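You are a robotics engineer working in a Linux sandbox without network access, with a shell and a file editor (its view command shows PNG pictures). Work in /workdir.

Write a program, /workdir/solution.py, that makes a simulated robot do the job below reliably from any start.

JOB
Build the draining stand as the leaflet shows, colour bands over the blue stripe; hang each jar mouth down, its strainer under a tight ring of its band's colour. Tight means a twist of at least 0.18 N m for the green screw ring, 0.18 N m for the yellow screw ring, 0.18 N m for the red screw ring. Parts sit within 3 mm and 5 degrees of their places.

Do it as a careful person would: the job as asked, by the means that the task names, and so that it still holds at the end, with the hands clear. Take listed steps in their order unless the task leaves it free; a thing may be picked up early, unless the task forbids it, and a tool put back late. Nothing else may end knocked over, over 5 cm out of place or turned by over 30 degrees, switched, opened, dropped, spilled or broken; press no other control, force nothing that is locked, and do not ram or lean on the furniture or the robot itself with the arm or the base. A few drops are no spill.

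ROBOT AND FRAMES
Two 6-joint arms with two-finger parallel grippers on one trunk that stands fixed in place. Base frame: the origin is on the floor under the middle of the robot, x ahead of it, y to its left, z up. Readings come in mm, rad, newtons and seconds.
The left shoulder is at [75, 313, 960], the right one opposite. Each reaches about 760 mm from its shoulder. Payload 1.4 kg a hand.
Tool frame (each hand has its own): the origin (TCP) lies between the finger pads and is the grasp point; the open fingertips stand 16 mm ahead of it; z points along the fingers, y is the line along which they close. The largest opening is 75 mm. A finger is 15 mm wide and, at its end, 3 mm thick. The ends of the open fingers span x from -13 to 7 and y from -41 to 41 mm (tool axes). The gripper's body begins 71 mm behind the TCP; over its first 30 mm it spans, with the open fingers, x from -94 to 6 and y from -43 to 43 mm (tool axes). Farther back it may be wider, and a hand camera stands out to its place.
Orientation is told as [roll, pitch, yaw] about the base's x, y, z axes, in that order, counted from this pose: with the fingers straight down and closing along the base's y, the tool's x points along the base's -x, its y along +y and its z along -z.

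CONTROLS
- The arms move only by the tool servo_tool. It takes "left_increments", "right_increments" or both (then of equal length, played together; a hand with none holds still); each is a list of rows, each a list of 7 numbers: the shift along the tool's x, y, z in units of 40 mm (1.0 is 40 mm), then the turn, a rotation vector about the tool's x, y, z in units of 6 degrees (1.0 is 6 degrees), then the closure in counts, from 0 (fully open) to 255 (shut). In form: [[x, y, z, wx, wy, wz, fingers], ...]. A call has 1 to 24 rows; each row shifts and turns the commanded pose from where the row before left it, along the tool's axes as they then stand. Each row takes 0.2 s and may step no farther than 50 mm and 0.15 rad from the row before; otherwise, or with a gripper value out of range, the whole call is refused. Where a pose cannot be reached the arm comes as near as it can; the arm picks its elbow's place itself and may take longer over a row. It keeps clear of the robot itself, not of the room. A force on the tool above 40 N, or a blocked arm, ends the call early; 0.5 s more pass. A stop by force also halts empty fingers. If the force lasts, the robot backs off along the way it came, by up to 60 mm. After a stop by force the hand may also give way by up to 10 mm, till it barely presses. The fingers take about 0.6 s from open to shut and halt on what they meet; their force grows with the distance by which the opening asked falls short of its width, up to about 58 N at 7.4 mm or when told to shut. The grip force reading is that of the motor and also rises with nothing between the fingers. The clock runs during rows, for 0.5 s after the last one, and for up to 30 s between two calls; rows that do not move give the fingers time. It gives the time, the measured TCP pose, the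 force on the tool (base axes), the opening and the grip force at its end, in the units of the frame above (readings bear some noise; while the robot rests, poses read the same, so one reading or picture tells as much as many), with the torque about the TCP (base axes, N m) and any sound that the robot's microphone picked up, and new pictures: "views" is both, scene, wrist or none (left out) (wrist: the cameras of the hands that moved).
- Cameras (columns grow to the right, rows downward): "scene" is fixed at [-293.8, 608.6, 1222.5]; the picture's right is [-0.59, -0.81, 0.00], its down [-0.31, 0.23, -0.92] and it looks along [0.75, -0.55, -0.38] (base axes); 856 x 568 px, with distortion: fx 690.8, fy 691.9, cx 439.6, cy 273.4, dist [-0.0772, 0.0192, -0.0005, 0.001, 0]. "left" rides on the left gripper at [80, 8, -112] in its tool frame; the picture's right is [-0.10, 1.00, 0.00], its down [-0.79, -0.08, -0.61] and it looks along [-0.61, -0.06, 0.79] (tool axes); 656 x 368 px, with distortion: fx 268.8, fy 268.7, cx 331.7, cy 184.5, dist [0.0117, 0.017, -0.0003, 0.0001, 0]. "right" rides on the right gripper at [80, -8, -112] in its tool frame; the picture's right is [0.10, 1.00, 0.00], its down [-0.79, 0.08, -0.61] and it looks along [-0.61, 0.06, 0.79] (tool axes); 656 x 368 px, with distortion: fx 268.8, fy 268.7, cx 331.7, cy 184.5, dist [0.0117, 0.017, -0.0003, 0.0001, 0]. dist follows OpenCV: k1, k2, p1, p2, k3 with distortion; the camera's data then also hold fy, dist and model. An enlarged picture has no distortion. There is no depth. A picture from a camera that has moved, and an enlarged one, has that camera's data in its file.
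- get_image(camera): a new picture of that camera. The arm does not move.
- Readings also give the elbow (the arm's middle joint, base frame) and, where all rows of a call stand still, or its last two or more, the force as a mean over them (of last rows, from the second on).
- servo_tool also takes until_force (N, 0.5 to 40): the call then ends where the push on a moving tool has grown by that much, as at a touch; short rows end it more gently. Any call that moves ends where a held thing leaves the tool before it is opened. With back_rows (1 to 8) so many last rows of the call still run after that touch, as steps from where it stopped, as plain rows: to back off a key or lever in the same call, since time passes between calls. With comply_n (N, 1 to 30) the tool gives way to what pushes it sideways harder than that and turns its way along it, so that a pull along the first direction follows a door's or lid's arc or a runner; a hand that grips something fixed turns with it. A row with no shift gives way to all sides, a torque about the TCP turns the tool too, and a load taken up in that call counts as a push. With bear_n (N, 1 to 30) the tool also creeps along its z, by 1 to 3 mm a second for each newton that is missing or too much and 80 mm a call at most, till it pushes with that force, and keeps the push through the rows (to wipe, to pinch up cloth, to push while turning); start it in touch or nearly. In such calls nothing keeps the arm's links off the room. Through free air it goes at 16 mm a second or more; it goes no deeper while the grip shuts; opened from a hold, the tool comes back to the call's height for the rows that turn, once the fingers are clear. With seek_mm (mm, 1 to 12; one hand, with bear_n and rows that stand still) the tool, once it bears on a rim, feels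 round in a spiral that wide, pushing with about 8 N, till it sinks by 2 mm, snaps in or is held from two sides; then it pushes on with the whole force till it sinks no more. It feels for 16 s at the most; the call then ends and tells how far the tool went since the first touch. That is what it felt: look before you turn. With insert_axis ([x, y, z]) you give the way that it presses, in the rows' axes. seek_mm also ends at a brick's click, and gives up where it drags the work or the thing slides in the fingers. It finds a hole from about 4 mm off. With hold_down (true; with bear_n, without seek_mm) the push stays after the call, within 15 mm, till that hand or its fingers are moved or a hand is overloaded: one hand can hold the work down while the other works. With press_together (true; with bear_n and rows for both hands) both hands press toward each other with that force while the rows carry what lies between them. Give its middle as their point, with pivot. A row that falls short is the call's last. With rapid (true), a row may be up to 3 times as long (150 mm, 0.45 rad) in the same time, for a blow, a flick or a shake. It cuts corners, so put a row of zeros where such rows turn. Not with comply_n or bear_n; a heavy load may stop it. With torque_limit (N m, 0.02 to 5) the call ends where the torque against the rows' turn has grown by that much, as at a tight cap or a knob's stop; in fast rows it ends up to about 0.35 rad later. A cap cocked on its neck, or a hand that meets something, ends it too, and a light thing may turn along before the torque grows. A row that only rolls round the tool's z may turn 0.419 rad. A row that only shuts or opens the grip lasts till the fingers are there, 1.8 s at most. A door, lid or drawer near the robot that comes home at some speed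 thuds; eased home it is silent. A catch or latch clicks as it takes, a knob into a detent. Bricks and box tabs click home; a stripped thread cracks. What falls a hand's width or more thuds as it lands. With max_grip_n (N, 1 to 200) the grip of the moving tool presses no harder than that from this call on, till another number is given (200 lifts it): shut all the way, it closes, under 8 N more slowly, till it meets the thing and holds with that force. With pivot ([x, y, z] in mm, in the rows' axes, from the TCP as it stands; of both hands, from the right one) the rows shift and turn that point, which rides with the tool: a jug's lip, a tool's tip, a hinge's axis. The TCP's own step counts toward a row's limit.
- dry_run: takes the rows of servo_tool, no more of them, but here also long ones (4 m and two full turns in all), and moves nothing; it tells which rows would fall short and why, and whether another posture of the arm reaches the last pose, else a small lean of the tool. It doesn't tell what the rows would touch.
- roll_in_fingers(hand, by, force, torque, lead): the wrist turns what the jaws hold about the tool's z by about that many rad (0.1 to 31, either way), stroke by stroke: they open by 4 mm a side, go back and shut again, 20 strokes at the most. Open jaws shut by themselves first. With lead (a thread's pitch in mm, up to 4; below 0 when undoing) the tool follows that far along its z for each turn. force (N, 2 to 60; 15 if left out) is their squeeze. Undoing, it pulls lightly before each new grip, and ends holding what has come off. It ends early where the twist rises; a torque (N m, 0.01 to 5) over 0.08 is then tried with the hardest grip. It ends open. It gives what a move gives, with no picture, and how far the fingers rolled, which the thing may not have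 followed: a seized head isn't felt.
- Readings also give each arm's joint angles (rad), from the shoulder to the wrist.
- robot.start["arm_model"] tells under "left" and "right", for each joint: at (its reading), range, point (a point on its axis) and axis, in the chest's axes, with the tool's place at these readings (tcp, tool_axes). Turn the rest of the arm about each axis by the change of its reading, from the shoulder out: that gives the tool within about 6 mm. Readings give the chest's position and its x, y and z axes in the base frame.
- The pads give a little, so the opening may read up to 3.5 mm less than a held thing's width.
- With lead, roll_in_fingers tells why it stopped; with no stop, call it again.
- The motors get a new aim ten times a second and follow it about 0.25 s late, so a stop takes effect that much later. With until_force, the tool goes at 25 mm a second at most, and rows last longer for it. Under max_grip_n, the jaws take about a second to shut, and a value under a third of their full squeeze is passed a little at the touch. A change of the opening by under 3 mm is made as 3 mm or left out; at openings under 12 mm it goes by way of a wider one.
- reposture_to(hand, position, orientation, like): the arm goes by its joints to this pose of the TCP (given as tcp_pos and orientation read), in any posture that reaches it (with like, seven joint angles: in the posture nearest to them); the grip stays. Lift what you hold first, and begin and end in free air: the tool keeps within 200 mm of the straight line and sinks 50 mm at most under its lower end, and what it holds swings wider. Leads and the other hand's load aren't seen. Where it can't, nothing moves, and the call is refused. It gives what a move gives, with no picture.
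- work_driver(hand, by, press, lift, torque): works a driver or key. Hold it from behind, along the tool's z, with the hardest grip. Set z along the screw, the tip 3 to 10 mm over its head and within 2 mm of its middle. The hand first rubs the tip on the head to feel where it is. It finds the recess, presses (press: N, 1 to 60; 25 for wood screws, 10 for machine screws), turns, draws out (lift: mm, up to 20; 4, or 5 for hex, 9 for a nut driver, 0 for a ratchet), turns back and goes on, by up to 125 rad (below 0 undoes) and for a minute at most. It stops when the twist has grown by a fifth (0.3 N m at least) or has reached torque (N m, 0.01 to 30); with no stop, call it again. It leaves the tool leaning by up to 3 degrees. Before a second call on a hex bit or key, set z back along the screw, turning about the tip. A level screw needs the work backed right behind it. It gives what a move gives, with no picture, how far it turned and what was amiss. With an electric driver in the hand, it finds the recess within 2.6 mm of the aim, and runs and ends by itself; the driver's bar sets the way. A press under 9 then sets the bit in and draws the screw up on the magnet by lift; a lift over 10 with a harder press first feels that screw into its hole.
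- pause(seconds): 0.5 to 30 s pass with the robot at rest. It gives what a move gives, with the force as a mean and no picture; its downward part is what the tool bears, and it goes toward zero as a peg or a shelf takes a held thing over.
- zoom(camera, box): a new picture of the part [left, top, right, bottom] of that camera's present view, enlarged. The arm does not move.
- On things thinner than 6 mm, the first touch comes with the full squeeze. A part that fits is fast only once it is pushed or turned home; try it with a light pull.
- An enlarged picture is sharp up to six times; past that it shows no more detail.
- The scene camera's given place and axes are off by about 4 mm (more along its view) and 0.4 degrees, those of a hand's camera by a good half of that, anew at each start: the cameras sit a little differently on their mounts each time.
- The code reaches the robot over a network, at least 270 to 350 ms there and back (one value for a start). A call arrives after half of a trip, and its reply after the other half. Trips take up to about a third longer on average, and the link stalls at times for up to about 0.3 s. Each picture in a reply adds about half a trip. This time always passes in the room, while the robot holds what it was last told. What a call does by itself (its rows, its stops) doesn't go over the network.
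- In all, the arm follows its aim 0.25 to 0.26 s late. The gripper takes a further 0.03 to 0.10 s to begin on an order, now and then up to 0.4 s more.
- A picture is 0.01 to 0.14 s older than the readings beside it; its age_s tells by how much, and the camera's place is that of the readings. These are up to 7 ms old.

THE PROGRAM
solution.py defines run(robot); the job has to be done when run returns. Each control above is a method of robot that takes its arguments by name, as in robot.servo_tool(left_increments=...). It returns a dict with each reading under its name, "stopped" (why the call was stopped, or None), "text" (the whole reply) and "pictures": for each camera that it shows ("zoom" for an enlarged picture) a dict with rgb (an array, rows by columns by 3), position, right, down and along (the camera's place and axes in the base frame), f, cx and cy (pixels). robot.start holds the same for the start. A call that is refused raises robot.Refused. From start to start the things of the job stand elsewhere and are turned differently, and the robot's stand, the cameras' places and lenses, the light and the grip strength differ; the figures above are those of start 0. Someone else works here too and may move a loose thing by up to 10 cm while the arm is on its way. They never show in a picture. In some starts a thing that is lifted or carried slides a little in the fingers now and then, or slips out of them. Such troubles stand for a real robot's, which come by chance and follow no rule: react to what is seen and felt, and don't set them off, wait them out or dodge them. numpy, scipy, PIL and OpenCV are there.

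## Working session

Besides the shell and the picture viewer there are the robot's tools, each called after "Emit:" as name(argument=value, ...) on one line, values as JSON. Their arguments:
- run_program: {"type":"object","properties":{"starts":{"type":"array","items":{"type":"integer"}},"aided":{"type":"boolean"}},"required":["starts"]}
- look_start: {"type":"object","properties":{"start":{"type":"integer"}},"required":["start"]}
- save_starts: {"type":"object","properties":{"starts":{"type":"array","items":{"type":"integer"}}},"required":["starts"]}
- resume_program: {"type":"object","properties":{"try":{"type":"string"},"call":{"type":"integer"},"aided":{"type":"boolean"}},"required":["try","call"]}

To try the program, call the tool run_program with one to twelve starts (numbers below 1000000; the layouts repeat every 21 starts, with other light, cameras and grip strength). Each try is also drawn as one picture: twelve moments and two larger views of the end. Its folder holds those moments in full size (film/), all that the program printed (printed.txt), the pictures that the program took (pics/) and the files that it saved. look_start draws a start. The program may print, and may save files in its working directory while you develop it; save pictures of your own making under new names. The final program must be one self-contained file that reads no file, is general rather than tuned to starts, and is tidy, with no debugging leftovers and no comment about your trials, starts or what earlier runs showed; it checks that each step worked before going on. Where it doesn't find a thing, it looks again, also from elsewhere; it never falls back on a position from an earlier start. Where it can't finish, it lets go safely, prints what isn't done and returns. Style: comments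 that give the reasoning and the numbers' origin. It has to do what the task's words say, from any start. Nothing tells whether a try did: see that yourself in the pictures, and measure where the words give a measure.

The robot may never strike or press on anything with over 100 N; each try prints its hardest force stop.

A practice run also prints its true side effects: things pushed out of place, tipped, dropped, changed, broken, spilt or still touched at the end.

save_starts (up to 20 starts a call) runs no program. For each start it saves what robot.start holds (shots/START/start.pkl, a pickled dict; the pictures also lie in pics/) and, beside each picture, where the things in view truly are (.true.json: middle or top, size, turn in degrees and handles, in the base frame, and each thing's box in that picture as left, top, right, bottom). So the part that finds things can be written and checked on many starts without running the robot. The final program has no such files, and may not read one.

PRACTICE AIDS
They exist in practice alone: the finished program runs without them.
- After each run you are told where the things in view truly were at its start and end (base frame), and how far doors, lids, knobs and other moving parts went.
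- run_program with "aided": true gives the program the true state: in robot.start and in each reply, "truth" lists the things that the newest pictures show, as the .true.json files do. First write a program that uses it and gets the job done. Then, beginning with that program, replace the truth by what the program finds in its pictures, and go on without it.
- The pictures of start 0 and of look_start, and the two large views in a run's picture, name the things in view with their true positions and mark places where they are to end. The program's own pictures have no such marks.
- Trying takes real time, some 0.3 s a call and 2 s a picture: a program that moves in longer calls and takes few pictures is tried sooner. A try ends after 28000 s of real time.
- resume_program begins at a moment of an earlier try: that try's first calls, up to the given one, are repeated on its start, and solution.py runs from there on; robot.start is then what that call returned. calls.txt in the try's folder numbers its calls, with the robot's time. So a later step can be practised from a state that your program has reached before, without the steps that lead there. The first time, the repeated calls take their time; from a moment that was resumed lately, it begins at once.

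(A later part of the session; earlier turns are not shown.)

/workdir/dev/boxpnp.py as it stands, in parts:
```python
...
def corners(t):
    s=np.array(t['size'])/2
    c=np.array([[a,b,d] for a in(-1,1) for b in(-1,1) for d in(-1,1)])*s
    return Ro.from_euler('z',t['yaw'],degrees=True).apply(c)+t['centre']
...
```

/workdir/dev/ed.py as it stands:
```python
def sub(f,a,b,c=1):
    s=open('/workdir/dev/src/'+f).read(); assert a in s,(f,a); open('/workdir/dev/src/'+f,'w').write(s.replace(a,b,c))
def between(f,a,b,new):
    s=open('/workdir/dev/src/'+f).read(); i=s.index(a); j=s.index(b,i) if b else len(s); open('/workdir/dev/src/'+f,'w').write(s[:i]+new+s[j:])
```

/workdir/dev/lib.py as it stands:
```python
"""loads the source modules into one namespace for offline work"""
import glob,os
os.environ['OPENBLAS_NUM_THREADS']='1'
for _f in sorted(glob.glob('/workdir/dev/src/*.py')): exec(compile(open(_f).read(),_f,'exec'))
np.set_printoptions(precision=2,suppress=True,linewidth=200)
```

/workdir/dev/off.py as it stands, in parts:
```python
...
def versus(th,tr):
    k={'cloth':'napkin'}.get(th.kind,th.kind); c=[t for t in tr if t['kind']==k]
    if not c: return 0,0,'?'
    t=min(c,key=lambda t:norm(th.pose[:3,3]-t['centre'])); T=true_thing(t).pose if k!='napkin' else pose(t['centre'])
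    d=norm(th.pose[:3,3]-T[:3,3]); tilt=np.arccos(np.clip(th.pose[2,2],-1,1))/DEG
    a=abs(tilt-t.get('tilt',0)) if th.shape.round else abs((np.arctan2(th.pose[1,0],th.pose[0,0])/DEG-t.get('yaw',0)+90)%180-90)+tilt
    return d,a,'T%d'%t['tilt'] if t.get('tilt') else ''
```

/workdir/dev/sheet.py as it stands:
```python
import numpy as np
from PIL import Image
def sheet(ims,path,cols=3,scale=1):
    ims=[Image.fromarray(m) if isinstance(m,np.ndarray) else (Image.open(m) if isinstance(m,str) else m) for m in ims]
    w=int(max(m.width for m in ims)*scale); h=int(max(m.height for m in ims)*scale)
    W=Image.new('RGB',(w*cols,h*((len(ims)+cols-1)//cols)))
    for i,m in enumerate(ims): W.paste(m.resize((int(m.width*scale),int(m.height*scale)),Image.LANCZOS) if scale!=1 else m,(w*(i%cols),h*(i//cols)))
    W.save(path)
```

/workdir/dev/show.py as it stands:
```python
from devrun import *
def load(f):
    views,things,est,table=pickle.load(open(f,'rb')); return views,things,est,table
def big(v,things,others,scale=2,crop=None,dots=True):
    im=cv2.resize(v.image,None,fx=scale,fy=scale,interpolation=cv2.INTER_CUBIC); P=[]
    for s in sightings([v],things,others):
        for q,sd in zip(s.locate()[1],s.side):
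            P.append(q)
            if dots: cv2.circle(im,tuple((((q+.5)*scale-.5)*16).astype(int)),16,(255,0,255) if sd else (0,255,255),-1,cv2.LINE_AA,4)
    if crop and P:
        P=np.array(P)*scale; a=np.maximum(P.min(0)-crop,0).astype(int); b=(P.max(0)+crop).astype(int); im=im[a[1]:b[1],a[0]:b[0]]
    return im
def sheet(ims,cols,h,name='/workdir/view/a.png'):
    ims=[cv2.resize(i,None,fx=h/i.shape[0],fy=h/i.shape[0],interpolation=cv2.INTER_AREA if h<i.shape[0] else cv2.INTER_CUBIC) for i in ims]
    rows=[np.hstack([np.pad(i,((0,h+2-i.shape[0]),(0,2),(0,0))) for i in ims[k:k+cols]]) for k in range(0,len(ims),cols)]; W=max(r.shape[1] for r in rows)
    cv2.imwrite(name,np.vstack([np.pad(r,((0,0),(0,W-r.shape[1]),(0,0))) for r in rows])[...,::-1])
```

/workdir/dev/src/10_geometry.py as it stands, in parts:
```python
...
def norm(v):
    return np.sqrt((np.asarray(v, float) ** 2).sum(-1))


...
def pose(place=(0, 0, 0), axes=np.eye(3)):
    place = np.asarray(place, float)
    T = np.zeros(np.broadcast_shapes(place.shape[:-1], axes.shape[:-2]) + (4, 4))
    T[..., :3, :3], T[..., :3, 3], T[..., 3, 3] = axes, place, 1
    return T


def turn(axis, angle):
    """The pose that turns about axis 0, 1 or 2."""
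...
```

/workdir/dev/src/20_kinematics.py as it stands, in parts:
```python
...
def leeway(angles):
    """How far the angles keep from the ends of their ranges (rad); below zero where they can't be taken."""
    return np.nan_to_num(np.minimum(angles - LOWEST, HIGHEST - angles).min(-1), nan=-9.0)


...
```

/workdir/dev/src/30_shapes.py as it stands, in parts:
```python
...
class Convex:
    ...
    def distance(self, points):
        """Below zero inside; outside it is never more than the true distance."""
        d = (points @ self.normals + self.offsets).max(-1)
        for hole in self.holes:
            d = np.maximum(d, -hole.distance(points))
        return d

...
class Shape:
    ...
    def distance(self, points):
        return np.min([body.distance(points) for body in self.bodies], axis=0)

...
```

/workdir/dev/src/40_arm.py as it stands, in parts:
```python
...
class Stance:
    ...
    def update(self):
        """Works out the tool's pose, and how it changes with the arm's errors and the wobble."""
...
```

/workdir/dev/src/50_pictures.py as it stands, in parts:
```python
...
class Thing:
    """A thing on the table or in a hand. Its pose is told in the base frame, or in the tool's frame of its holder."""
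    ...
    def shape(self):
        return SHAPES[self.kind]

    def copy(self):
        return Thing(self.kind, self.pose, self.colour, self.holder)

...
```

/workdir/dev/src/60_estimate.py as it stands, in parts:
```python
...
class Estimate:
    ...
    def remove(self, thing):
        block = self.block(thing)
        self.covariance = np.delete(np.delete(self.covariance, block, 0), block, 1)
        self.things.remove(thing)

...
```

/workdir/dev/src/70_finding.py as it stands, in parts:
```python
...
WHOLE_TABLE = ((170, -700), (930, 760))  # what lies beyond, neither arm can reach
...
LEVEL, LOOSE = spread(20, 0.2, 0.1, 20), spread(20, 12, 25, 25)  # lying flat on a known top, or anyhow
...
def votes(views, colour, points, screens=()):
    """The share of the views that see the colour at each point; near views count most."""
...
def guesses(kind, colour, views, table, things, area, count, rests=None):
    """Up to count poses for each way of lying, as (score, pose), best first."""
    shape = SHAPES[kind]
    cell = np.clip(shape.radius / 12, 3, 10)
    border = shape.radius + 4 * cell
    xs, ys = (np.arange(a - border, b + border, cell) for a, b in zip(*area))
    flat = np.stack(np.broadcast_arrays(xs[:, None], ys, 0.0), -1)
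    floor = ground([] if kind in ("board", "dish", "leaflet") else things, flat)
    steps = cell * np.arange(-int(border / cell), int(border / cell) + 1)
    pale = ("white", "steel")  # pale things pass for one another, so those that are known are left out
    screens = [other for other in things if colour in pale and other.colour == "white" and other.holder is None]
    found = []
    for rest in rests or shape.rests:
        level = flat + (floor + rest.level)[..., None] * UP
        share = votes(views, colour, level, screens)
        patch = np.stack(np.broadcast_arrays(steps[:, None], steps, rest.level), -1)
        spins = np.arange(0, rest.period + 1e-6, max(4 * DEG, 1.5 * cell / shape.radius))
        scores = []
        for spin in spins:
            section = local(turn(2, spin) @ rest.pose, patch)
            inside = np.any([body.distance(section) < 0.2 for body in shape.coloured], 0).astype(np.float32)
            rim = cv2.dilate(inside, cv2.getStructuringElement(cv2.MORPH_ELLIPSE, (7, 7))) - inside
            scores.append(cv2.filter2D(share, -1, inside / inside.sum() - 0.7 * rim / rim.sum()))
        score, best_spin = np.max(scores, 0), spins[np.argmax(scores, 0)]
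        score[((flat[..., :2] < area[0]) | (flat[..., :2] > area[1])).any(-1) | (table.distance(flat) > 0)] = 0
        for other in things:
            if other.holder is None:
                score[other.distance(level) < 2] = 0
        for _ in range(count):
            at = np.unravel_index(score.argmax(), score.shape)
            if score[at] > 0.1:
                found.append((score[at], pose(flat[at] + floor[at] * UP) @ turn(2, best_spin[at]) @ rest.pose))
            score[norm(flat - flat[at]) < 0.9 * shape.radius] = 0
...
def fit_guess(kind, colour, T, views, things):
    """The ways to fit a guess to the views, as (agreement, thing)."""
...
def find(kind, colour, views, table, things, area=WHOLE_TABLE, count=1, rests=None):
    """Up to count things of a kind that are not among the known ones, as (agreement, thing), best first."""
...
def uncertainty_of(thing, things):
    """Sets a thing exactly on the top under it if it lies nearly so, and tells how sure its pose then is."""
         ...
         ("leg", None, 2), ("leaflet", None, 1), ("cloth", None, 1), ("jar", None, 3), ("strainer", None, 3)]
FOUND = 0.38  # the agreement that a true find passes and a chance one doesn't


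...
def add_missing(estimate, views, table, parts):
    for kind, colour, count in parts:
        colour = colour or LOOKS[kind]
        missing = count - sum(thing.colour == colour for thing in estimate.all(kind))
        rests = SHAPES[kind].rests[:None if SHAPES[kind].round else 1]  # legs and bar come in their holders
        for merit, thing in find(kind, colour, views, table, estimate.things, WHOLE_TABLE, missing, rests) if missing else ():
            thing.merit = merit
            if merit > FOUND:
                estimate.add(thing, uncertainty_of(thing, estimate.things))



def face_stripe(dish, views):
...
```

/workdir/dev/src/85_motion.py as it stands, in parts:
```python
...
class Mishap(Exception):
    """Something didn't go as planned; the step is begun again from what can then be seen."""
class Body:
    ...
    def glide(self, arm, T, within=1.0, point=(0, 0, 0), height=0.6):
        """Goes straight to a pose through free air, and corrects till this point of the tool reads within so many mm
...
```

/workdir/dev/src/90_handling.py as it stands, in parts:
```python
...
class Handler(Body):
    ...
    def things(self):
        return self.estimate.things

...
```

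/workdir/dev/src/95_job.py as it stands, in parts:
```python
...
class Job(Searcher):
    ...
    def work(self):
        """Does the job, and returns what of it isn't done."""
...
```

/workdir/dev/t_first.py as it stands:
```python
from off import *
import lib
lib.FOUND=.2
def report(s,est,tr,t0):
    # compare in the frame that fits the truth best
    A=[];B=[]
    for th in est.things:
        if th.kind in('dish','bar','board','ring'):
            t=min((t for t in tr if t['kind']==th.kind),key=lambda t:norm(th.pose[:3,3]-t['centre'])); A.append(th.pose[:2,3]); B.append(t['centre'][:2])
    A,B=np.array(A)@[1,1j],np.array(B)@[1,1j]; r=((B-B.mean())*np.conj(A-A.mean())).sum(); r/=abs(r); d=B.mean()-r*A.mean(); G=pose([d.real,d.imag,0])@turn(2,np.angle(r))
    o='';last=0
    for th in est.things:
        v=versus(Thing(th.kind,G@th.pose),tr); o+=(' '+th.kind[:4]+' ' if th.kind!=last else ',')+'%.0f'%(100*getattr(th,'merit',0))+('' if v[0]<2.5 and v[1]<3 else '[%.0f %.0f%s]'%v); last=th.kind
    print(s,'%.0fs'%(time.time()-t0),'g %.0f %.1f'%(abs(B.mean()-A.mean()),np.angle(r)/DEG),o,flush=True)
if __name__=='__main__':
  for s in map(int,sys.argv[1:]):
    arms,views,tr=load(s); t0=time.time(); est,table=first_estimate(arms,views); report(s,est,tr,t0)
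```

Emit:
run_program(starts=[12,13,14,15,16,17,18,19,20], aided=true)

```text
start 12: the program ran to its end; ended at 57 s after 20 calls; force stops 0; side effects: none; picture: runs/018_start12/film.png
truly, at the start (base frame, mm): drip dish middle [454.0, 142.0, 746.0], turned -82.0 degrees; holed bar middle [464.0, 542.0, 765.0], turned 2.0 degrees; stand leg middle [558.0, 436.0, 785.0], turned -88.0 degrees; stand leg middle [561.0, 376.0, 785.0], turned -88.0 degrees; sprouting jar middle [640.0, -217.0, 786.0], turned 10.0 degrees; mesh strainer middle [548.0, -169.0, 751.0], turned 87.0 degrees; sprouting jar middle [413.0, -382.0, 762.0], turned -9.0 degrees; mesh strainer middle [657.0, -361.0, 741.0], turned -99.0 degrees; sprouting jar middle [546.0, -75.0, 796.0], turned 52.0 degrees; mesh strainer middle [302.0, -143.0, 749.0], turned 155.0 degrees; green screw ring middle [330.0, 332.0, 751.0], turned 28.0 degrees; yellow screw ring middle [368.0, 428.0, 753.0], turned -88.0 degrees; red screw ring middle [458.0, 432.0, 753.0], turned -88.0 degrees; draining stand parts board middle [467.0, 462.0, 748.0], turned -88.0 degrees; draining stand parts board middle [457.0, -170.0, 740.0], turned -91.0 degrees; napkin middle [631.0, -443.0, 757.0], its own corners [[739.0, -446.0, 741.0], [641.0, -408.0, 735.0], [521.0, -418.0, 736.0], [611.0, -502.0, 736.0]], 16% lying open
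truly, at the end (base frame, mm): drip dish middle [454.0, 142.0, 746.0], turned -82.0 degrees; holed bar middle [464.0, 542.0, 765.0], turned 2.0 degrees; stand leg middle [558.0, 436.0, 785.0], turned -88.0 degrees; stand leg middle [561.0, 376.0, 785.0], turned -88.0 degrees; sprouting jar middle [640.0, -217.0, 786.0], turned 10.0 degrees; mesh strainer middle [548.0, -169.0, 751.0], turned 87.0 degrees; sprouting jar middle [413.0, -382.0, 762.0], turned -9.0 degrees; mesh strainer middle [657.0, -361.0, 741.0], turned -99.0 degrees; sprouting jar middle [546.0, -75.0, 796.0], turned 52.0 degrees; mesh strainer middle [302.0, -143.0, 749.0], turned 155.0 degrees; green screw ring middle [330.0, 332.0, 751.0], turned 28.0 degrees; yellow screw ring middle [368.0, 428.0, 753.0], turned -88.0 degrees; red screw ring middle [458.0, 432.0, 753.0], turned -88.0 degrees; draining stand leaflet middle [737.0, 155.0, 868.0], turned -90.0 degrees; draining stand parts board middle [457.0, -170.0, 740.0], turned -91.0 degrees; napkin middle [631.0, -443.0, 757.0], its own corners [[739.0, -446.0, 741.0], [641.0, -408.0, 735.0], [521.0, -418.0, 736.0], [611.0, -502.0, 736.0]], 16% lying open

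start 13: the program ran to its end; ended at 58 s after 20 calls; force stops 0; side effects: none; picture: runs/018_start13/film.png
truly, at the start (base frame, mm): drip dish middle [492.0, 85.0, 746.0], turned -91.0 degrees; holed bar middle [450.0, 485.0, 765.0], turned 7.0 degrees; stand leg middle [553.0, 387.0, 785.0], turned -83.0 degrees; stand leg middle [560.0, 328.0, 785.0], turned -83.0 degrees; sprouting jar middle [666.0, -142.0, 763.0], turned 92.0 degrees; mesh strainer middle [387.0, 144.0, 741.0], turned 55.0 degrees; sprouting jar middle [407.0, -239.0, 796.0], turned 132.0 degrees; mesh strainer middle [339.0, -34.0, 741.0], turned 66.0 degrees; sprouting jar middle [597.0, 1.0, 786.0], turned -5.0 degrees; mesh strainer middle [423.0, -386.0, 749.0], turned -72.0 degrees; green screw ring middle [418.0, 275.0, 753.0], turned 98.0 degrees; yellow screw ring middle [364.0, 364.0, 753.0], turned -83.0 degrees; red screw ring middle [453.0, 375.0, 753.0], turned -83.0 degrees; draining stand parts board middle [459.0, 406.0, 748.0], turned -83.0 degrees; draining stand parts board middle [461.0, -240.0, 740.0], turned -84.0 degrees
truly, at the end (base frame, mm): drip dish middle [492.0, 85.0, 746.0], turned -91.0 degrees; holed bar middle [450.0, 485.0, 765.0], turned 7.0 degrees; stand leg middle [553.0, 387.0, 785.0], turned -83.0 degrees; stand leg middle [560.0, 328.0, 785.0], turned -83.0 degrees; sprouting jar middle [666.0, -142.0, 763.0], turned 92.0 degrees; mesh strainer middle [387.0, 144.0, 741.0], turned 55.0 degrees; sprouting jar middle [407.0, -239.0, 796.0], turned 132.0 degrees; mesh strainer middle [339.0, -34.0, 741.0], turned 66.0 degrees; sprouting jar middle [597.0, 1.0, 786.0], turned -5.0 degrees; mesh strainer middle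 [423.0, -386.0, 749.0], turned -72.0 degrees; green screw ring middle [418.0, 275.0, 753.0], turned 98.0 degrees; yellow screw ring middle [364.0, 364.0, 753.0], turned -83.0 degrees; red screw ring middle [453.0, 375.0, 753.0], turned -83.0 degrees; draining stand parts board middle [461.0, -240.0, 740.0], turned -84.0 degrees; draining stand leaflet middle [793.0, 122.0, 868.0], turned -98.0 degrees; napkin middle [631.0, -494.0, 757.0], its own corners [[739.0, -496.0, 741.0], [641.0, -458.0, 735.0], [521.0, -468.0, 736.0], [610.0, -552.0, 736.0]], 16% lying open

start 14: the program ran to its end; ended at 57 s after 20 calls; force stops 0; side effects: none; picture: runs/018_start14/film.png
truly, at the start (base frame, mm): drip dish middle [540.0, 40.0, 746.0], turned -90.0 degrees; holed bar middle [525.0, 433.0, 765.0], turned -5.0 degrees; stand leg middle [606.0, 316.0, 785.0], turned -95.0 degrees; stand leg middle [601.0, 256.0, 785.0], turned -95.0 degrees; sprouting jar middle [656.0, -223.0, 796.0], turned 176.0 degrees; mesh strainer middle [650.0, -86.0, 741.0], turned 123.0 degrees; sprouting jar middle [441.0, -450.0, 790.0], turned -51.0 degrees; mesh strainer middle [367.0, -198.0, 751.0], turned -109.0 degrees; sprouting jar middle [744.0, -335.0, 762.0], turned 93.0 degrees; mesh strainer middle [434.0, -348.0, 751.0], turned -175.0 degrees; green screw ring middle [438.0, -72.0, 743.0], turned 50.0 degrees; yellow screw ring middle [416.0, 331.0, 753.0], turned -95.0 degrees; red screw ring middle [506.0, 324.0, 753.0], turned -95.0 degrees; draining stand parts board middle [512.0, -275.0, 740.0], turned -86.0 degrees; draining stand parts board middle [518.0, 353.0, 748.0], turned -95.0 degrees
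truly, at the end (base frame, mm): drip dish middle [540.0, 40.0, 746.0], turned -90.0 degrees; holed bar middle [525.0, 433.0, 765.0], turned -5.0 degrees; stand leg middle [601.0, 256.0, 785.0], turned -95.0 degrees; sprouting jar middle [656.0, -223.0, 796.0], turned 176.0 degrees; mesh strainer middle [650.0, -86.0, 741.0], turned 123.0 degrees; sprouting jar middle [441.0, -450.0, 790.0], turned -51.0 degrees; mesh strainer middle [367.0, -198.0, 751.0], turned -109.0 degrees; sprouting jar middle [744.0, -335.0, 762.0], turned 93.0 degrees; mesh strainer middle [434.0, -348.0, 751.0], turned -175.0 degrees; green screw ring middle [438.0, -72.0, 743.0], turned 50.0 degrees; yellow screw ring middle [416.0, 331.0, 753.0], turned -95.0 degrees; red screw ring middle [506.0, 324.0, 753.0], turned -95.0 degrees; draining stand parts board middle [512.0, -275.0, 740.0], turned -86.0 degrees; draining stand parts board middle [518.0, 353.0, 748.0], turned -95.0 degrees; draining stand leaflet middle [832.0, 72.0, 868.0], turned -94.0 degrees; napkin middle [681.0, -544.0, 757.0], its own corners [[789.0, -546.0, 741.0], [691.0, -508.0, 735.0], [571.0, -518.0, 736.0], [660.0, -602.0, 736.0]], 16% lying open

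start 15: the program ran to its end; ended at 57 s after 20 calls; force stops 0; side effects: none; picture: runs/018_start15/film.png
truly, at the start (base frame, mm): drip dish middle [511.0, 174.0, 746.0], turned -84.0 degrees; holed bar middle [502.0, 610.0, 765.0], turned 10.0 degrees; stand leg middle [609.0, 516.0, 785.0], turned -80.0 degrees; stand leg middle [619.0, 457.0, 785.0], turned -80.0 degrees; sprouting jar middle [662.0, 263.0, 786.0], turned -33.0 degrees; mesh strainer middle [381.0, 148.0, 741.0], turned 109.0 degrees; sprouting jar middle [388.0, -252.0, 796.0], turned -138.0 degrees; mesh strainer middle [383.0, -80.0, 747.0], turned 9.0 degrees; sprouting jar middle [562.0, -363.0, 762.0], turned -178.0 degrees; mesh strainer middle [566.0, -225.0, 751.0], turned -175.0 degrees; green screw ring middle [393.0, 250.0, 743.0], turned 149.0 degrees; yellow screw ring middle [421.0, 485.0, 753.0], turned -80.0 degrees; red screw ring middle [510.0, 500.0, 753.0], turned -80.0 degrees; draining stand parts board middle [537.0, -157.0, 740.0], turned -95.0 degrees; draining stand parts board middle [515.0, 531.0, 748.0], turned -80.0 degrees
truly, at the end (base frame, mm): drip dish middle [511.0, 174.0, 746.0], turned -84.0 degrees; holed bar middle [502.0, 610.0, 765.0], turned 10.0 degrees; stand leg middle [609.0, 516.0, 785.0], turned -80.0 degrees; stand leg middle [619.0, 457.0, 785.0], turned -80.0 degrees; sprouting jar middle [662.0, 263.0, 786.0], turned -33.0 degrees; mesh strainer middle [381.0, 148.0, 741.0], turned 109.0 degrees; sprouting jar middle [388.0, -252.0, 796.0], turned -138.0 degrees; mesh strainer middle [383.0, -80.0, 747.0], turned 9.0 degrees; sprouting jar middle [562.0, -363.0, 762.0], turned -178.0 degrees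; mesh strainer middle [566.0, -225.0, 751.0], turned -175.0 degrees; green screw ring middle [393.0, 250.0, 743.0], turned 149.0 degrees; yellow screw ring middle [421.0, 485.0, 753.0], turned -80.0 degrees; red screw ring middle [510.0, 500.0, 753.0], turned -80.0 degrees; draining stand parts board middle [537.0, -157.0, 740.0], turned -95.0 degrees; napkin middle [681.0, -394.0, 757.0], its own corners [[789.0, -396.0, 741.0], [691.0, -358.0, 735.0], [571.0, -368.0, 736.0], [660.0, -452.0, 736.0]], 16% lying open; draining stand leaflet middle [857.0, 180.0, 868.0], turned -103.0 degrees

start 16: the program ran to its end; ended at 57 s after 20 calls; force stops 0; side effects: none; picture: runs/018_start16/film.png
truly, at the start (base frame, mm): drip dish middle [443.0, 38.0, 746.0], turned -101.0 degrees; holed bar middle [427.0, 449.0, 765.0], turned -12.0 degrees; stand leg middle [493.0, 323.0, 785.0], turned -102.0 degrees; stand leg middle [481.0, 264.0, 785.0], turned -102.0 degrees; sprouting jar middle [248.0, -53.0, 786.0], turned 55.0 degrees; mesh strainer middle [526.0, -354.0, 751.0], turned -55.0 degrees; sprouting jar middle [495.0, -270.0, 796.0], turned -90.0 degrees; mesh strainer middle [268.0, -130.0, 749.0], turned -24.0 degrees; sprouting jar middle [391.0, -451.0, 786.0], turned 30.0 degrees; mesh strainer middle [569.0, -154.0, 748.0], turned 132.0 degrees; red screw ring middle [395.0, 343.0, 753.0], turned -102.0 degrees; draining stand parts board middle [411.0, 370.0, 748.0], turned -102.0 degrees; draining stand parts board middle [410.0, -270.0, 740.0], turned -90.0 degrees; draining stand leaflet middle [719.0, 8.0, 868.0], turned -87.0 degrees
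truly, at the end (base frame, mm): drip dish middle [443.0, 38.0, 746.0], turned -101.0 degrees; holed bar middle [427.0, 449.0, 765.0], turned -12.0 degrees; stand leg middle [493.0, 323.0, 785.0], turned -102.0 degrees; stand leg middle [481.0, 264.0, 785.0], turned -102.0 degrees; sprouting jar middle [248.0, -53.0, 786.0], turned 55.0 degrees; mesh strainer middle [526.0, -354.0, 751.0], turned -55.0 degrees; sprouting jar middle [495.0, -270.0, 796.0], turned -90.0 degrees; mesh strainer middle [268.0, -130.0, 749.0], turned -24.0 degrees; sprouting jar middle [391.0, -451.0, 786.0], turned 30.0 degrees; mesh strainer middle [569.0, -154.0, 748.0], turned 132.0 degrees; green screw ring middle [260.0, 269.0, 753.0], turned 127.0 degrees; yellow screw ring middle [307.0, 361.0, 753.0], turned -102.0 degrees; red screw ring middle [395.0, 343.0, 753.0], turned -102.0 degrees; draining stand parts board middle [410.0, -270.0, 740.0], turned -90.0 degrees; draining stand leaflet middle [719.0, 8.0, 868.0], turned -87.0 degrees; napkin middle [581.0, -544.0, 757.0], its own corners [[689.0, -546.0, 741.0], [591.0, -508.0, 735.0], [471.0, -518.0, 736.0], [560.0, -602.0, 736.0]], 16% lying open

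start 17: the program ran to its end; ended at 57 s after 20 calls; force stops 0; side effects: none; picture: runs/018_start17/film.png
truly, at the start (base frame, mm): drip dish middle [527.0, 44.0, 746.0], turned -86.0 degrees; holed bar middle [535.0, 455.0, 765.0], turned -9.0 degrees; stand leg middle [607.0, 333.0, 785.0], turned -99.0 degrees; stand leg middle [598.0, 273.0, 785.0], turned -99.0 degrees; sprouting jar middle [643.0, 53.0, 786.0], turned 70.0 degrees; mesh strainer middle [586.0, -170.0, 751.0], turned -22.0 degrees; sprouting jar middle [381.0, -160.0, 796.0], turned 142.0 degrees; mesh strainer middle [418.0, -283.0, 751.0], turned 29.0 degrees; sprouting jar middle [743.0, -246.0, 762.0], turned 95.0 degrees; mesh strainer middle [420.0, 40.0, 741.0], turned -121.0 degrees; green screw ring middle [381.0, 296.0, 753.0], turned 72.0 degrees; yellow screw ring middle [419.0, 361.0, 753.0], turned -99.0 degrees; red screw ring middle [508.0, 348.0, 753.0], turned -99.0 degrees; draining stand parts board middle [523.0, 376.0, 748.0], turned -99.0 degrees; draining stand parts board middle [523.0, -269.0, 740.0], turned -89.0 degrees
truly, at the end (base frame, mm): drip dish middle [527.0, 44.0, 746.0], turned -86.0 degrees; holed bar middle [535.0, 455.0, 765.0], turned -9.0 degrees; sprouting jar middle [643.0, 53.0, 786.0], turned 70.0 degrees; mesh strainer middle [586.0, -170.0, 751.0], turned -22.0 degrees; sprouting jar middle [381.0, -160.0, 796.0], turned 142.0 degrees; mesh strainer middle [418.0, -283.0, 751.0], turned 29.0 degrees; sprouting jar middle [743.0, -246.0, 762.0], turned 95.0 degrees; mesh strainer middle [420.0, 40.0, 741.0], turned -121.0 degrees; green screw ring middle [381.0, 296.0, 753.0], turned 72.0 degrees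; yellow screw ring middle [419.0, 361.0, 753.0], turned -99.0 degrees; red screw ring middle [508.0, 348.0, 753.0], turned -99.0 degrees; draining stand parts board middle [523.0, -269.0, 740.0], turned -89.0 degrees; draining stand parts board middle [523.0, 376.0, 748.0], turned -99.0 degrees; draining stand leaflet middle [839.0, 80.0, 868.0], turned -90.0 degrees; napkin middle [682.0, -543.0, 757.0], its own corners [[789.0, -546.0, 741.0], [691.0, -508.0, 735.0], [571.0, -518.0, 736.0], [661.0, -602.0, 736.0]], 16% lying open

start 18: the program ran to its end; ended at 58 s after 20 calls; force stops 0; side effects: none; picture: runs/018_start18/film.png
truly, at the start (base frame, mm): drip dish middle [488.0, 44.0, 746.0], turned -88.0 degrees; holed bar middle [484.0, 451.0, 765.0], turned -13.0 degrees; stand leg middle [547.0, 324.0, 785.0], turned -103.0 degrees; stand leg middle [533.0, 265.0, 785.0], turned -103.0 degrees; sprouting jar middle [611.0, -9.0, 786.0], turned -122.0 degrees; mesh strainer middle [536.0, -168.0, 751.0], turned -114.0 degrees; sprouting jar middle [411.0, -240.0, 796.0], turned 17.0 degrees; mesh strainer middle [312.0, -56.0, 741.0], turned 173.0 degrees; sprouting jar middle [426.0, -333.0, 796.0], turned -51.0 degrees; mesh strainer middle [356.0, -431.0, 751.0], turned 147.0 degrees; green screw ring middle [331.0, 43.0, 743.0], turned -113.0 degrees; yellow screw ring middle [362.0, 367.0, 753.0], turned -103.0 degrees; red screw ring middle [449.0, 347.0, 753.0], turned -103.0 degrees; draining stand parts board middle [471.0, -294.0, 740.0], turned -87.0 degrees; draining stand parts board middle [466.0, 373.0, 748.0], turned -103.0 degrees
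truly, at the end (base frame, mm): drip dish middle [488.0, 44.0, 746.0], turned -88.0 degrees; holed bar middle [484.0, 451.0, 765.0], turned -13.0 degrees; stand leg middle [547.0, 324.0, 785.0], turned -103.0 degrees; stand leg middle [533.0, 265.0, 785.0], turned -103.0 degrees; sprouting jar middle [611.0, -9.0, 786.0], turned -122.0 degrees; mesh strainer middle [536.0, -168.0, 751.0], turned -114.0 degrees; sprouting jar middle [411.0, -240.0, 796.0], turned 17.0 degrees; mesh strainer middle [312.0, -56.0, 741.0], turned 173.0 degrees; sprouting jar middle [426.0, -333.0, 796.0], turned -51.0 degrees; mesh strainer middle [356.0, -431.0, 751.0], turned 147.0 degrees; green screw ring middle [331.0, 43.0, 743.0], turned -113.0 degrees; yellow screw ring middle [362.0, 367.0, 753.0], turned -103.0 degrees; red screw ring middle [449.0, 347.0, 753.0], turned -103.0 degrees; draining stand parts board middle [471.0, -294.0, 740.0], turned -87.0 degrees; draining stand leaflet middle [781.0, 56.0, 868.0], turned -85.0 degrees; draining stand parts board middle [466.0, 373.0, 748.0], turned -103.0 degrees

start 19: the program ran to its end; ended at 58 s after 20 calls; force stops 0; side effects: none; picture: runs/018_start19/film.png
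truly, at the start (base frame, mm): drip dish middle [469.0, 142.0, 746.0], turned -83.0 degrees; holed bar middle [458.0, 544.0, 765.0], turned -2.0 degrees; stand leg middle [545.0, 431.0, 785.0], turned -92.0 degrees; stand leg middle [543.0, 371.0, 785.0], turned -92.0 degrees; sprouting jar middle [601.0, 5.0, 786.0], turned 147.0 degrees; mesh strainer middle [476.0, -265.0, 751.0], turned -179.0 degrees; sprouting jar middle [685.0, -167.0, 762.0], turned 97.0 degrees; mesh strainer middle [345.0, -44.0, 751.0], turned 47.0 degrees; sprouting jar middle [573.0, -270.0, 796.0], turned -94.0 degrees; mesh strainer middle [313.0, -234.0, 749.0], turned 75.0 degrees; green screw ring middle [320.0, 352.0, 753.0], turned 34.0 degrees; yellow screw ring middle [355.0, 437.0, 753.0], turned -92.0 degrees; red screw ring middle [445.0, 434.0, 753.0], turned -92.0 degrees; napkin middle [631.0, -444.0, 757.0], its own corners [[739.0, -446.0, 741.0], [641.0, -408.0, 735.0], [521.0, -418.0, 736.0], [610.0, -502.0, 736.0]], 16% lying open; draining stand parts board middle [455.0, 464.0, 748.0], turned -92.0 degrees; draining stand parts board middle [467.0, -162.0, 740.0], turned -89.0 degrees
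truly, at the end (base frame, mm): drip dish middle [469.0, 142.0, 746.0], turned -83.0 degrees; holed bar middle [458.0, 544.0, 765.0], turned -2.0 degrees; stand leg middle [545.0, 431.0, 785.0], turned -92.0 degrees; stand leg middle [543.0, 371.0, 785.0], turned -92.0 degrees; sprouting jar middle [601.0, 5.0, 786.0], turned 147.0 degrees; mesh strainer middle [476.0, -265.0, 751.0], turned -179.0 degrees; sprouting jar middle [685.0, -167.0, 762.0], turned 97.0 degrees; mesh strainer middle [345.0, -44.0, 751.0], turned 47.0 degrees; sprouting jar middle [573.0, -270.0, 796.0], turned -94.0 degrees; mesh strainer middle [313.0, -234.0, 749.0], turned 75.0 degrees; green screw ring middle [320.0, 352.0, 753.0], turned 34.0 degrees; yellow screw ring middle [355.0, 437.0, 753.0], turned -92.0 degrees; red screw ring middle [445.0, 434.0, 753.0], turned -92.0 degrees; draining stand parts board middle [467.0, -162.0, 740.0], turned -89.0 degrees; napkin middle [631.0, -444.0, 757.0], its own corners [[739.0, -446.0, 741.0], [641.0, -408.0, 735.0], [521.0, -418.0, 736.0], [610.0, -502.0, 736.0]], 16% lying open; draining stand leaflet middle [786.0, 105.0, 868.0], turned -81.0 degrees

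start 20: the program ran to its end; ended at 57 s after 20 calls; force stops 0; side effects: none; picture: runs/018_start20/film.png
truly, at the start (base frame, mm): drip dish middle [420.0, 42.0, 746.0], turned -94.0 degrees; holed bar middle [412.0, 442.0, 765.0], turned 0.0 degrees; stand leg middle [502.0, 332.0, 785.0], turned -90.0 degrees; stand leg middle [502.0, 272.0, 785.0], turned -90.0 degrees; sprouting jar middle [628.0, -367.0, 762.0], turned 105.0 degrees; mesh strainer middle [260.0, -5.0, 741.0], turned 33.0 degrees; sprouting jar middle [490.0, -375.0, 796.0], turned -9.0 degrees; mesh strainer middle [281.0, -359.0, 751.0], turned -128.0 degrees; sprouting jar middle [258.0, -214.0, 796.0], turned 7.0 degrees; mesh strainer middle [409.0, -416.0, 751.0], turned -179.0 degrees; green screw ring middle [306.0, 101.0, 743.0], turned 51.0 degrees; yellow screw ring middle [312.0, 331.0, 753.0], turned -90.0 degrees; red screw ring middle [402.0, 332.0, 753.0], turned -90.0 degrees; draining stand parts board middle [396.0, -287.0, 740.0], turned -84.0 degrees; draining stand parts board middle [412.0, 362.0, 748.0], turned -90.0 degrees
truly, at the end (base frame, mm): drip dish middle [420.0, 42.0, 746.0], turned -94.0 degrees; holed bar middle [412.0, 442.0, 765.0], turned 0.0 degrees; stand leg middle [502.0, 332.0, 785.0], turned -90.0 degrees; stand leg middle [502.0, 272.0, 785.0], turned -90.0 degrees; sprouting jar middle [628.0, -367.0, 762.0], turned 105.0 degrees; mesh strainer middle [260.0, -5.0, 741.0], turned 33.0 degrees; sprouting jar middle [490.0, -375.0, 796.0], turned -9.0 degrees; mesh strainer middle [281.0, -359.0, 751.0], turned -128.0 degrees; sprouting jar middle [258.0, -214.0, 796.0], turned 7.0 degrees; mesh strainer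 middle [409.0, -416.0, 751.0], turned -179.0 degrees; green screw ring middle [306.0, 101.0, 743.0], turned 51.0 degrees; yellow screw ring middle [312.0, 331.0, 753.0], turned -90.0 degrees; red screw ring middle [402.0, 332.0, 753.0], turned -90.0 degrees; draining stand parts board middle [396.0, -287.0, 740.0], turned -84.0 degrees; napkin middle [581.0, -544.0, 757.0], its own corners [[689.0, -546.0, 741.0], [591.0, -508.0, 735.0], [471.0, -518.0, 736.0], [560.0, -602.0, 736.0]], 16% lying open; draining stand leaflet middle [747.0, 19.0, 868.0], turned -87.0 degrees
```

```bash
cd /workdir; for s in 12 13 14 15 16 17 18 19 20; do mv runs/018_start$s/survey.pkl survey/018_start$s.pkl; done; cd dev; mkdir -p est; tail -8 off.py; sed -i 's/est,table=first_estimate(arms,views); report(s,est,tr,t0)/est,table=first_estimate(arms,views); report(s,est,tr,t0); pickle.dump((est,table,tr),open(f"est\/{s}.pkl","wb"))/' t_first.py
(python t_first.py 0 2 4 6 8 10 12 14 16 18 20 > o1.txt 2>&1 &); python t_first.py 1 3 5 7 9 11 13 15 17 19 > o2.txt 2>&1; sleep 45; sort -n o1.txt o2.txt
```

```text
    return arms,views,tr
def versus(th,tr):
    k={'cloth':'napkin'}.get(th.kind,th.kind); c=[t for t in tr if t['kind']==k]
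    if not c: return 0,0,'?'
    t=min(c,key=lambda t:norm(th.pose[:3,3]-t['centre'])); T=true_thing(t).pose if k!='napkin' else pose(t['centre'])
    d=norm(th.pose[:3,3]-T[:3,3]); tilt=np.arccos(np.clip(th.pose[2,2],-1,1))/DEG
    a=abs(tilt-t.get('tilt',0)) if th.shape.round else abs((np.arctan2(th.pose[1,0],th.pose[0,0])/DEG-t.get('yaw',0)+90)%180-90)+tilt
    return d,a,'T%d'%t['tilt'] if t.get('tilt') else ''
0 39s g 7 0.3  boar 97,82 dish 73 bar 83 ring 81,81,94 leg 70,67 leaf 82 clot 100[25 7] jar 66[4 0],59,46[3 0T90] stra 88,81[3 0],71[4 0]
1 40s g 5 0.3  boar 85,64 dish 81 bar 86 ring 82,83,94 leg 69,67 leaf 84 clot 100[79 87] jar 66,57,56[3 0] stra 82,80,79
2 39s g 6 -0.4  boar 83,63 dish 78 bar 84 ring 76,77,92 leg 58,51 leaf 85 clot 100[23 6] jar 55,52,49 stra 69,69,51[6 4T26]
3 40s g 4 -0.2  boar 96[3 0],73 dish 65 bar 82 ring 83,80,92 leg 63,62 leaf 76 clot 100[30 28] jar 65,58[5 0],40[4 0T65] stra 88,82[5 0],37[883 0]
4 39s g 2 -0.1  boar 89,65 dish 79 bar 80 ring 78,75,84 leg 59,52 clot 100[452 81] jar 70,57,52 stra 72,72,68
5 38s g 2 0.3  boar 89[3 0],61 dish 87 bar 90 ring 92,85,95 leg 70,67 leaf 85 clot 100[28 7] jar 68[3 0],62,52[3 0T90] stra 76[5 0],74[4 0],70[3 0]
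6 39s g 4 -0.1  boar 89,79 dish 66 bar 73 ring 86,75,87 leg 50[3 3],50[4 2] leaf 86 clot 100[24 7] jar 65[3 0],60,54[3 0T90] stra 75[4 0],65,37[9 4T32]
7 37s g 3 -0.3  boar 95,74 dish 80 bar 87 ring 92,86,97 leg 65,65 leaf 80 clot 100[25 6] jar 74,60,52 stra 83,74,37[771 0]
8 37s g 0 0.1  boar 86[4 0],71 dish 68 bar 86 ring 92,91,99 leg 75,68 leaf 84 clot 100[27 7] jar 64[4 0],62[3 0],56 stra 88[3 0],88,86[4 0]
9 40s g 2 -0.0  boar 92,70 dish 78 bar 73 ring 81,70,88 leg 63,59 leaf 86 clot 100[28 7] jar 67,65,39[3 0T90] stra 79,73,68
10 40s g 5 -0.5  boar 95,69 dish 69 bar 84 ring 93,82,89 leg 62,56 leaf 84 clot 100[25 6] jar 63[3 0],55,53 stra 89,80,76[3 0]
11 39s g 5 -0.0  boar 89[3 0],66 dish 69 bar 85 ring 90,79,93 leg 65,65 leaf 71 clot 100[27 7] jar 60[3 0],59,58 stra 83,81,37[8 29T29]
12 38s g 4 -0.2  boar 92,69 dish 80 bar 81 ring 71,77,86 leg 56,45 leaf 83 clot 100[25 6] jar 65,55[3 0],39 stra 83,65,40[3 6T37]
13 39s g 4 -0.3  boar 99[4 0],65 dish 67 bar 87 ring 96,90,97 leg 74,71 leaf 76 clot 100[25 6] jar 67[3 0],64[3 0],46[3 0T90] stra 88,73,37[10 36T36]
14 36s g 4 -0.0  boar 90[5 0],78 dish 62 bar 80 ring 76[3 0],75[3 0],90 leg 63,56[3 4] leaf 80[4 1] clot 100 jar 61[6 0],54[6 0T11],38[10 0T90] stra 85[5 0],81[5 0],72[4 0]
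15 37s g 2 0.1  boar 94,75 dish 82 bar 81 ring 87,85,94 leg 63,54 leaf 75 clot 100[26 13] jar 67,66,59[3 0T90] stra 91,86,84
16 36s g 1 -0.1  boar 89,64 dish 75 bar 81 ring 82,73,89 leg 63,56 leaf 83 clot 100[29 13] jar 62[5 0],61,58 stra 83[3 0],48[2 4T42],38[872 29T29]
17 34s g 6 -0.2  boar 89,80 dish 72 bar 79 ring 93,82,91 leg 59,58 leaf 80 clot 100[29 0] jar 68,64,53[3 0T90] stra 82,80,75
18 35s g 2 -0.1  boar 94,75 dish 72 bar 90 ring 90,93,97 leg 71,66 leaf 84 clot 100[23 0] jar 72,64,59 stra 86,83,63[3 0]
19 36s g 4 -0.6  boar 89,70 dish 81 bar 80 ring 87,82,92 leg 56,51 leaf 85 clot 100[27 6] jar 68,64,54 stra 79,75,59
20 35s g 1 -0.3  boar 88,64 dish 79 bar 85 ring 83,82,95 leg 67,66 leaf 87 clot 100[23 8] jar 65,63,49[4 0T90] stra 78,77,73
```

```bash
cd /workdir/dev; cat > t_a.py <<'EOF'
from off import *
ims=[]
for s in (4,1):
    est,table,tr=pickle.load(open(f'est/{s}.pkl','rb'))
    print([(t['kind'],t['centre'],t.get('yaw')) for t in tr if t['kind'] in('leaflet','napkin')],[(t.kind,t.pose[:3,3]) for t in est.things if t.kind in('leaflet','cloth')],table.corners[::2,:2].round())
    arms,views,tr=load(s)
    for h in HANDS: arms[h].errors=est.arms[h].errors
    for v in views: v.stance.update()
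    xs,ys=np.arange(1100,100,-2.5),np.arange(800,-800,-2.5); P=np.stack(np.broadcast_arrays(xs[:,None],ys,TABLE+6.5),-1)
    im=(np.dstack([votes(views,c,P) for c in('table','white','blue')])*255).clip(0,255).astype(np.uint8); ims.append(im)
    if s==4: ims+= [views[i].image for i in (0,)]
from show import sheet
sheet(ims,2,400)
EOF
python t_a.py
```

```text
[('leaflet', [749.0, 111.0, 868.0], -77.0), ('napkin', [581.0, -444.0, 757.0], None)] [('cloth', array([710.56,  -9.44, 735.  ]))] [[ 220. -540.]
 [1044. -540.]
 [1044.  820.]
 [ 220.  820.]]
[('leaflet', [733.0, 41.0, 868.0], -101.0), ('napkin', [581.0, -544.0, 757.0], None)] [('leaflet', array([728.53,  35.56, 734.97])), ('cloth', array([ 600.56, -619.44,  735.  ]))] [[ 208. -651.]
 [1035. -657.]
 [1045.  723.]
 [ 217.  728.]]
```

View /workdir/view/a.png

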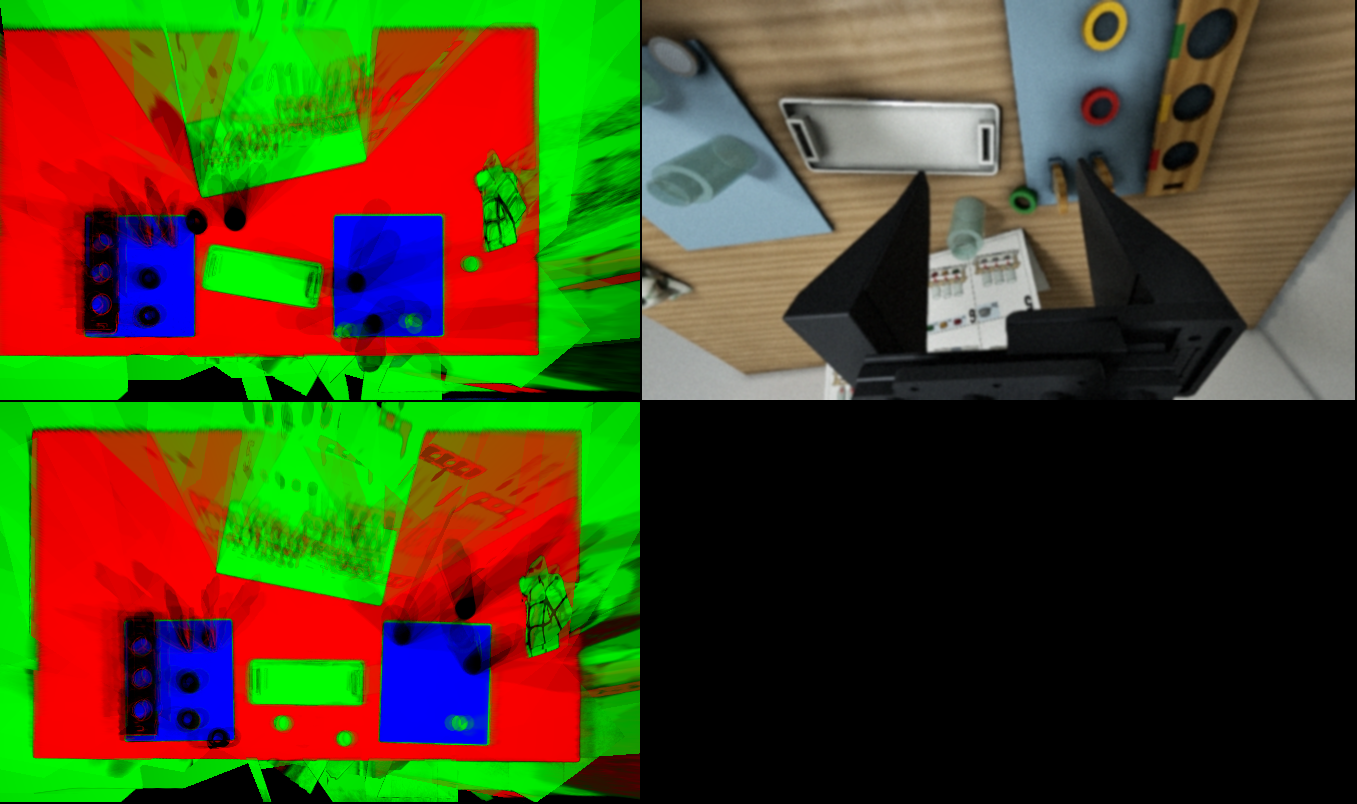

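```bash
cd /workdir/dev; python - <<'EOF'
from ed import *
sub('70_finding.py','''        share = votes(views, colour, level, screens)
''','''        share = votes(views, colour, level, screens) * on_table
''')
sub('70_finding.py','''    steps = cell * np.arange''','''    on_table = table.distance(flat) < 0
    steps = cell * np.arange''')
sub('70_finding.py',''' | (table.distance(flat) > 0)] = 0''',''' | ~on_table] = 0''')
EOF
cat > t_a.py <<'EOF'
from off import *
for s in (4,1):
    est,table,tr=pickle.load(open(f'est/{s}.pkl','rb'))
    arms,views,tr=load(s)
    for h in HANDS: arms[h].errors=est.arms[h].errors
    for v in views: v.stance.update()
    th=[t for t in est.things if t.kind in('board','dish','bar','ring','leg')]
    for sc,T in guesses('leaflet','white',views,table,th,WHOLE_TABLE,4):
        print(s,'%.2f'%sc,T[:2,3],np.arctan2(T[1,0],T[0,0])/DEG,[('%.2f'%m,t.pose[:2,3]) for m,t in fit_guess('leaflet','white',T,views,th)])
    print([t.pose[:2,3] for m,t in find('cloth','white',views,table,th+est.all('leaflet'))])
EOF
python t_a.py
```

```text
4 0.56 [749.14 109.14] -79.0 [('0.76', array([748.71, 112.32]))]
4 0.22 [ 479.14 -320.86] -47.0 [('0.17', array([ 473.72, -310.9 ]))]
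4 0.19 [929.14 359.14] -131.0 [('0.19', array([933.22, 354.01]))]
4 0.19 [ 899.14 -170.86] -47.0 [('0.34', array([ 903.01, -167.4 ]))]
[array([710.56,  -9.44])]
1 0.66 [729.14  39.14] -103.0 [('0.85', array([728.37,  35.8 ]))]
1 0.27 [ 929.14 -250.86] -135.0 [('0.20', array([ 922.83, -247.09]))]
1 0.17 [ 699.14 -650.86] -91.0 [('0.29', array([ 695.97, -650.04]))]
1 0.16 [ 479.14 -430.86] -47.0 [('0.13', array([ 481.56, -431.8 ]))]
[array([ 560.56, -569.44])]
```

```bash
cd /workdir/dev; python - <<'EOF'
from ed import *
sub('70_finding.py','''FOUND = 0.38  # the agreement that a true find passes and a chance one doesn't
''','''# The agreement that a true find passes and a chance one doesn't: from nearby, and from as far as the survey looks.
FOUND, SURE = 0.38, 0.5
''')
sub('70_finding.py','''            if merit > FOUND:
                estimate.add(thing, uncertainty_of(thing, estimate.things))


''','''            if merit > (SURE if thing.shape.round else FOUND):
                estimate.add(thing, uncertainty_of(thing, estimate.things))

''')
EOF
sed -i 's/^lib.FOUND=.2/lib.FOUND=lib.SURE=.2/' t_first.py
cat > mock.py <<'EOF'
"""plans the whole job with perfect arms and eyes"""
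from off import *
import lib,traceback
class Rb:
    class Refused(Exception): pass
    start={}
    def pause(s,**k): return {}
class Mock(Job):
    def __init__(s,n):
        s.robot=Rb(); s.random=np.random.default_rng(0); s.tight=set(); s.screwer=None; s.log=[]; s.n=n; s.rows=0; s.low=99
        s.estimate,s.table,tr=pickle.load(open(f'est/{n}.pkl','rb')); s.arms=s.estimate.arms; s.holes=dict(zip(BANDS,HOLES))
        for t in s.things[:]:
            t.base=None
            if t.kind=='strainer' and versus(t,tr)[0]>100:
                s.estimate.remove(t)
                m=max((x for x in tr if x['kind']=='strainer'),key=lambda x:min(norm(q.pose[:3,3]-x['centre']) for q in s.estimate.all('strainer')))
                s.estimate.add(Thing('strainer',pose(m['centre']),'steel'),LEVEL)
            if t.kind in('leg','bar'): s.estimate.add(Thing('holder' if t.kind=='leg' else 'trestles',t.pose),LEVEL)
            if t.kind=='dish' and t.pose[0,1]<0: t.pose=t.pose@turn(2,np.pi)
            if t.kind=='bar' and t.pose[0,0]<0: t.pose=t.pose@turn(2,np.pi)
        for a in s.arms.values(): a.aim=a.angles.copy(); a.wobble=np.zeros(6)
    def note(s,r): pass
    def take_stock(s): return []
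    def look_closer(s,v): pass
    def play(s,aims,**o):
        for a,p in aims.items():
            p=np.array(p)
            if np.isnan(p).any(): raise Mishap('nan')
            if leeway(p).min()<-4*DEG: s.log.append('LIMIT%.0f'%(leeway(p).min()/DEG))
            a.aim=p[-1].copy(); a.angles=a.aim.copy()
        s.rows+=len(p)
    def fingers(s,a,w):
        a.closure=float(np.clip(round(255*(1-w/75)),0,255)); a.width=w if w else getattr(s,'nextw',46)
    def close_on(s,a,t,w): s.nextw=w; Job.close_on(s,a,t,w); s.nextw=46
    def look(s,arms,around=None): return []
    def recognise(s,t,v): return 0
    def measure(s,*a): pass
    def sink(s,a,T,g): s.glide(a,T); return 0
    def twist(s): s.k=getattr(s,'k',0)+1; return np.array([.5,.5])*(s.k%60>50)
    def hunt(s,*a): return None
    def watch(s,a,m,t):
        r=Job.watch(s,a,m,t)
        if len(r)<2: s.log.append('BLIND')
        return r
    def trace(s,what,*a):
        if what=='pick': s.log.append('%s:%s%.0f/%.1f'%(a[0][0].upper(),a[1][:3],a[4],a[3]))
        if what=='handover': s.log.append('H%.1f'%a[1])
        if what=='ways': s.log.append('(%.1f %.1f)'%a)
        if what=='tight': s.log.append('|')
def pr(*a): W.log.append('<<%s>>'%a[0])
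lib.print=pr
if __name__=='__main__':
  for n in map(int,sys.argv[1:]):
    t0=time.time(); W=Mock(n)
    try: u=W.work()
    except Exception: u=traceback.format_exc()
    o=[]
    for x in W.log:
        if not o or o[-1]!=x: o.append(x)
    print(n,'%.0fs'%(time.time()-t0),W.rows,' '.join(o)[:900],u,flush=True)
EOF
timeout 500 python mock.py 1 2
```

```text
1 32s 2530 L:leg6/0.3 L:leg24/0.3 BLIND L:bar18/0.3 R:str0/0.5 (inf inf) L:rin0/0.8 H1.0 H0.7 | R:jar0/0.3 R:str0/0.5 R:rin48/1.1 H0.4 | R:jar24/0.4 R:str0/0.5 R:rin30/0.8 H0.3 | Traceback (most recent call last):
  File "/workdir/dev/mock.py", line 55, in <module>
    try: u=W.work()
           ~~~~~~^^
  File "/workdir/dev/src/95_job.py", line 288, in work
    self.persist(self.inspect)
    ~~~~~~~~~~~~^^^^^^^^^^^^^^
  File "/workdir/dev/src/95_job.py", line 260, in persist
    step(*arguments)
    ~~~~^^^^^^^^^^^^
  File "/workdir/dev/src/95_job.py", line 247, in inspect
    views = self.views_of(np.vstack([carry(thing.pose, thing.shape.corners) for thing in things]), (250, 400))
  File "/workdir/dev/src/92_searching.py", line 26, in views_of
    sight = unit(marks.mean(0) - views[-1].camera[:3, 3])
                                 ~~~~~^^^^
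IndexError: list index out of range

2 27s 2186 L:leg6/0.3 L:bar18/0.3 R:str0/0.5 L:rin0/0.7 H0.3 | R:str19/0.7 L:rin42/1.0 H0.3 | R:str30/0.7 L:rin18/0.8 H0.4 | Traceback (most recent call last):
  File "/workdir/dev/mock.py", line 55, in <module>
    try: u=W.work()
           ~~~~~~^^
  File "/workdir/dev/src/95_job.py", line 288, in work
    self.persist(self.inspect)
    ~~~~~~~~~~~~^^^^^^^^^^^^^^
  File "/workdir/dev/src/95_job.py", line 260, in persist
    step(*arguments)
    ~~~~^^^^^^^^^^^^
  File "/workdir/dev/src/95_job.py", line 247, in inspect
    views = self.views_of(np.vstack([carry(thing.pose, thing.shape.corners) for thing in things]), (250, 400))
  File "/workdir/dev/src/92_searching.py", line 26, in views_of
    sight = unit(marks.mean(0) - views[-1].camera[:3, 3])
                                 ~~~~~^^^^
IndexError: list index out of range
```

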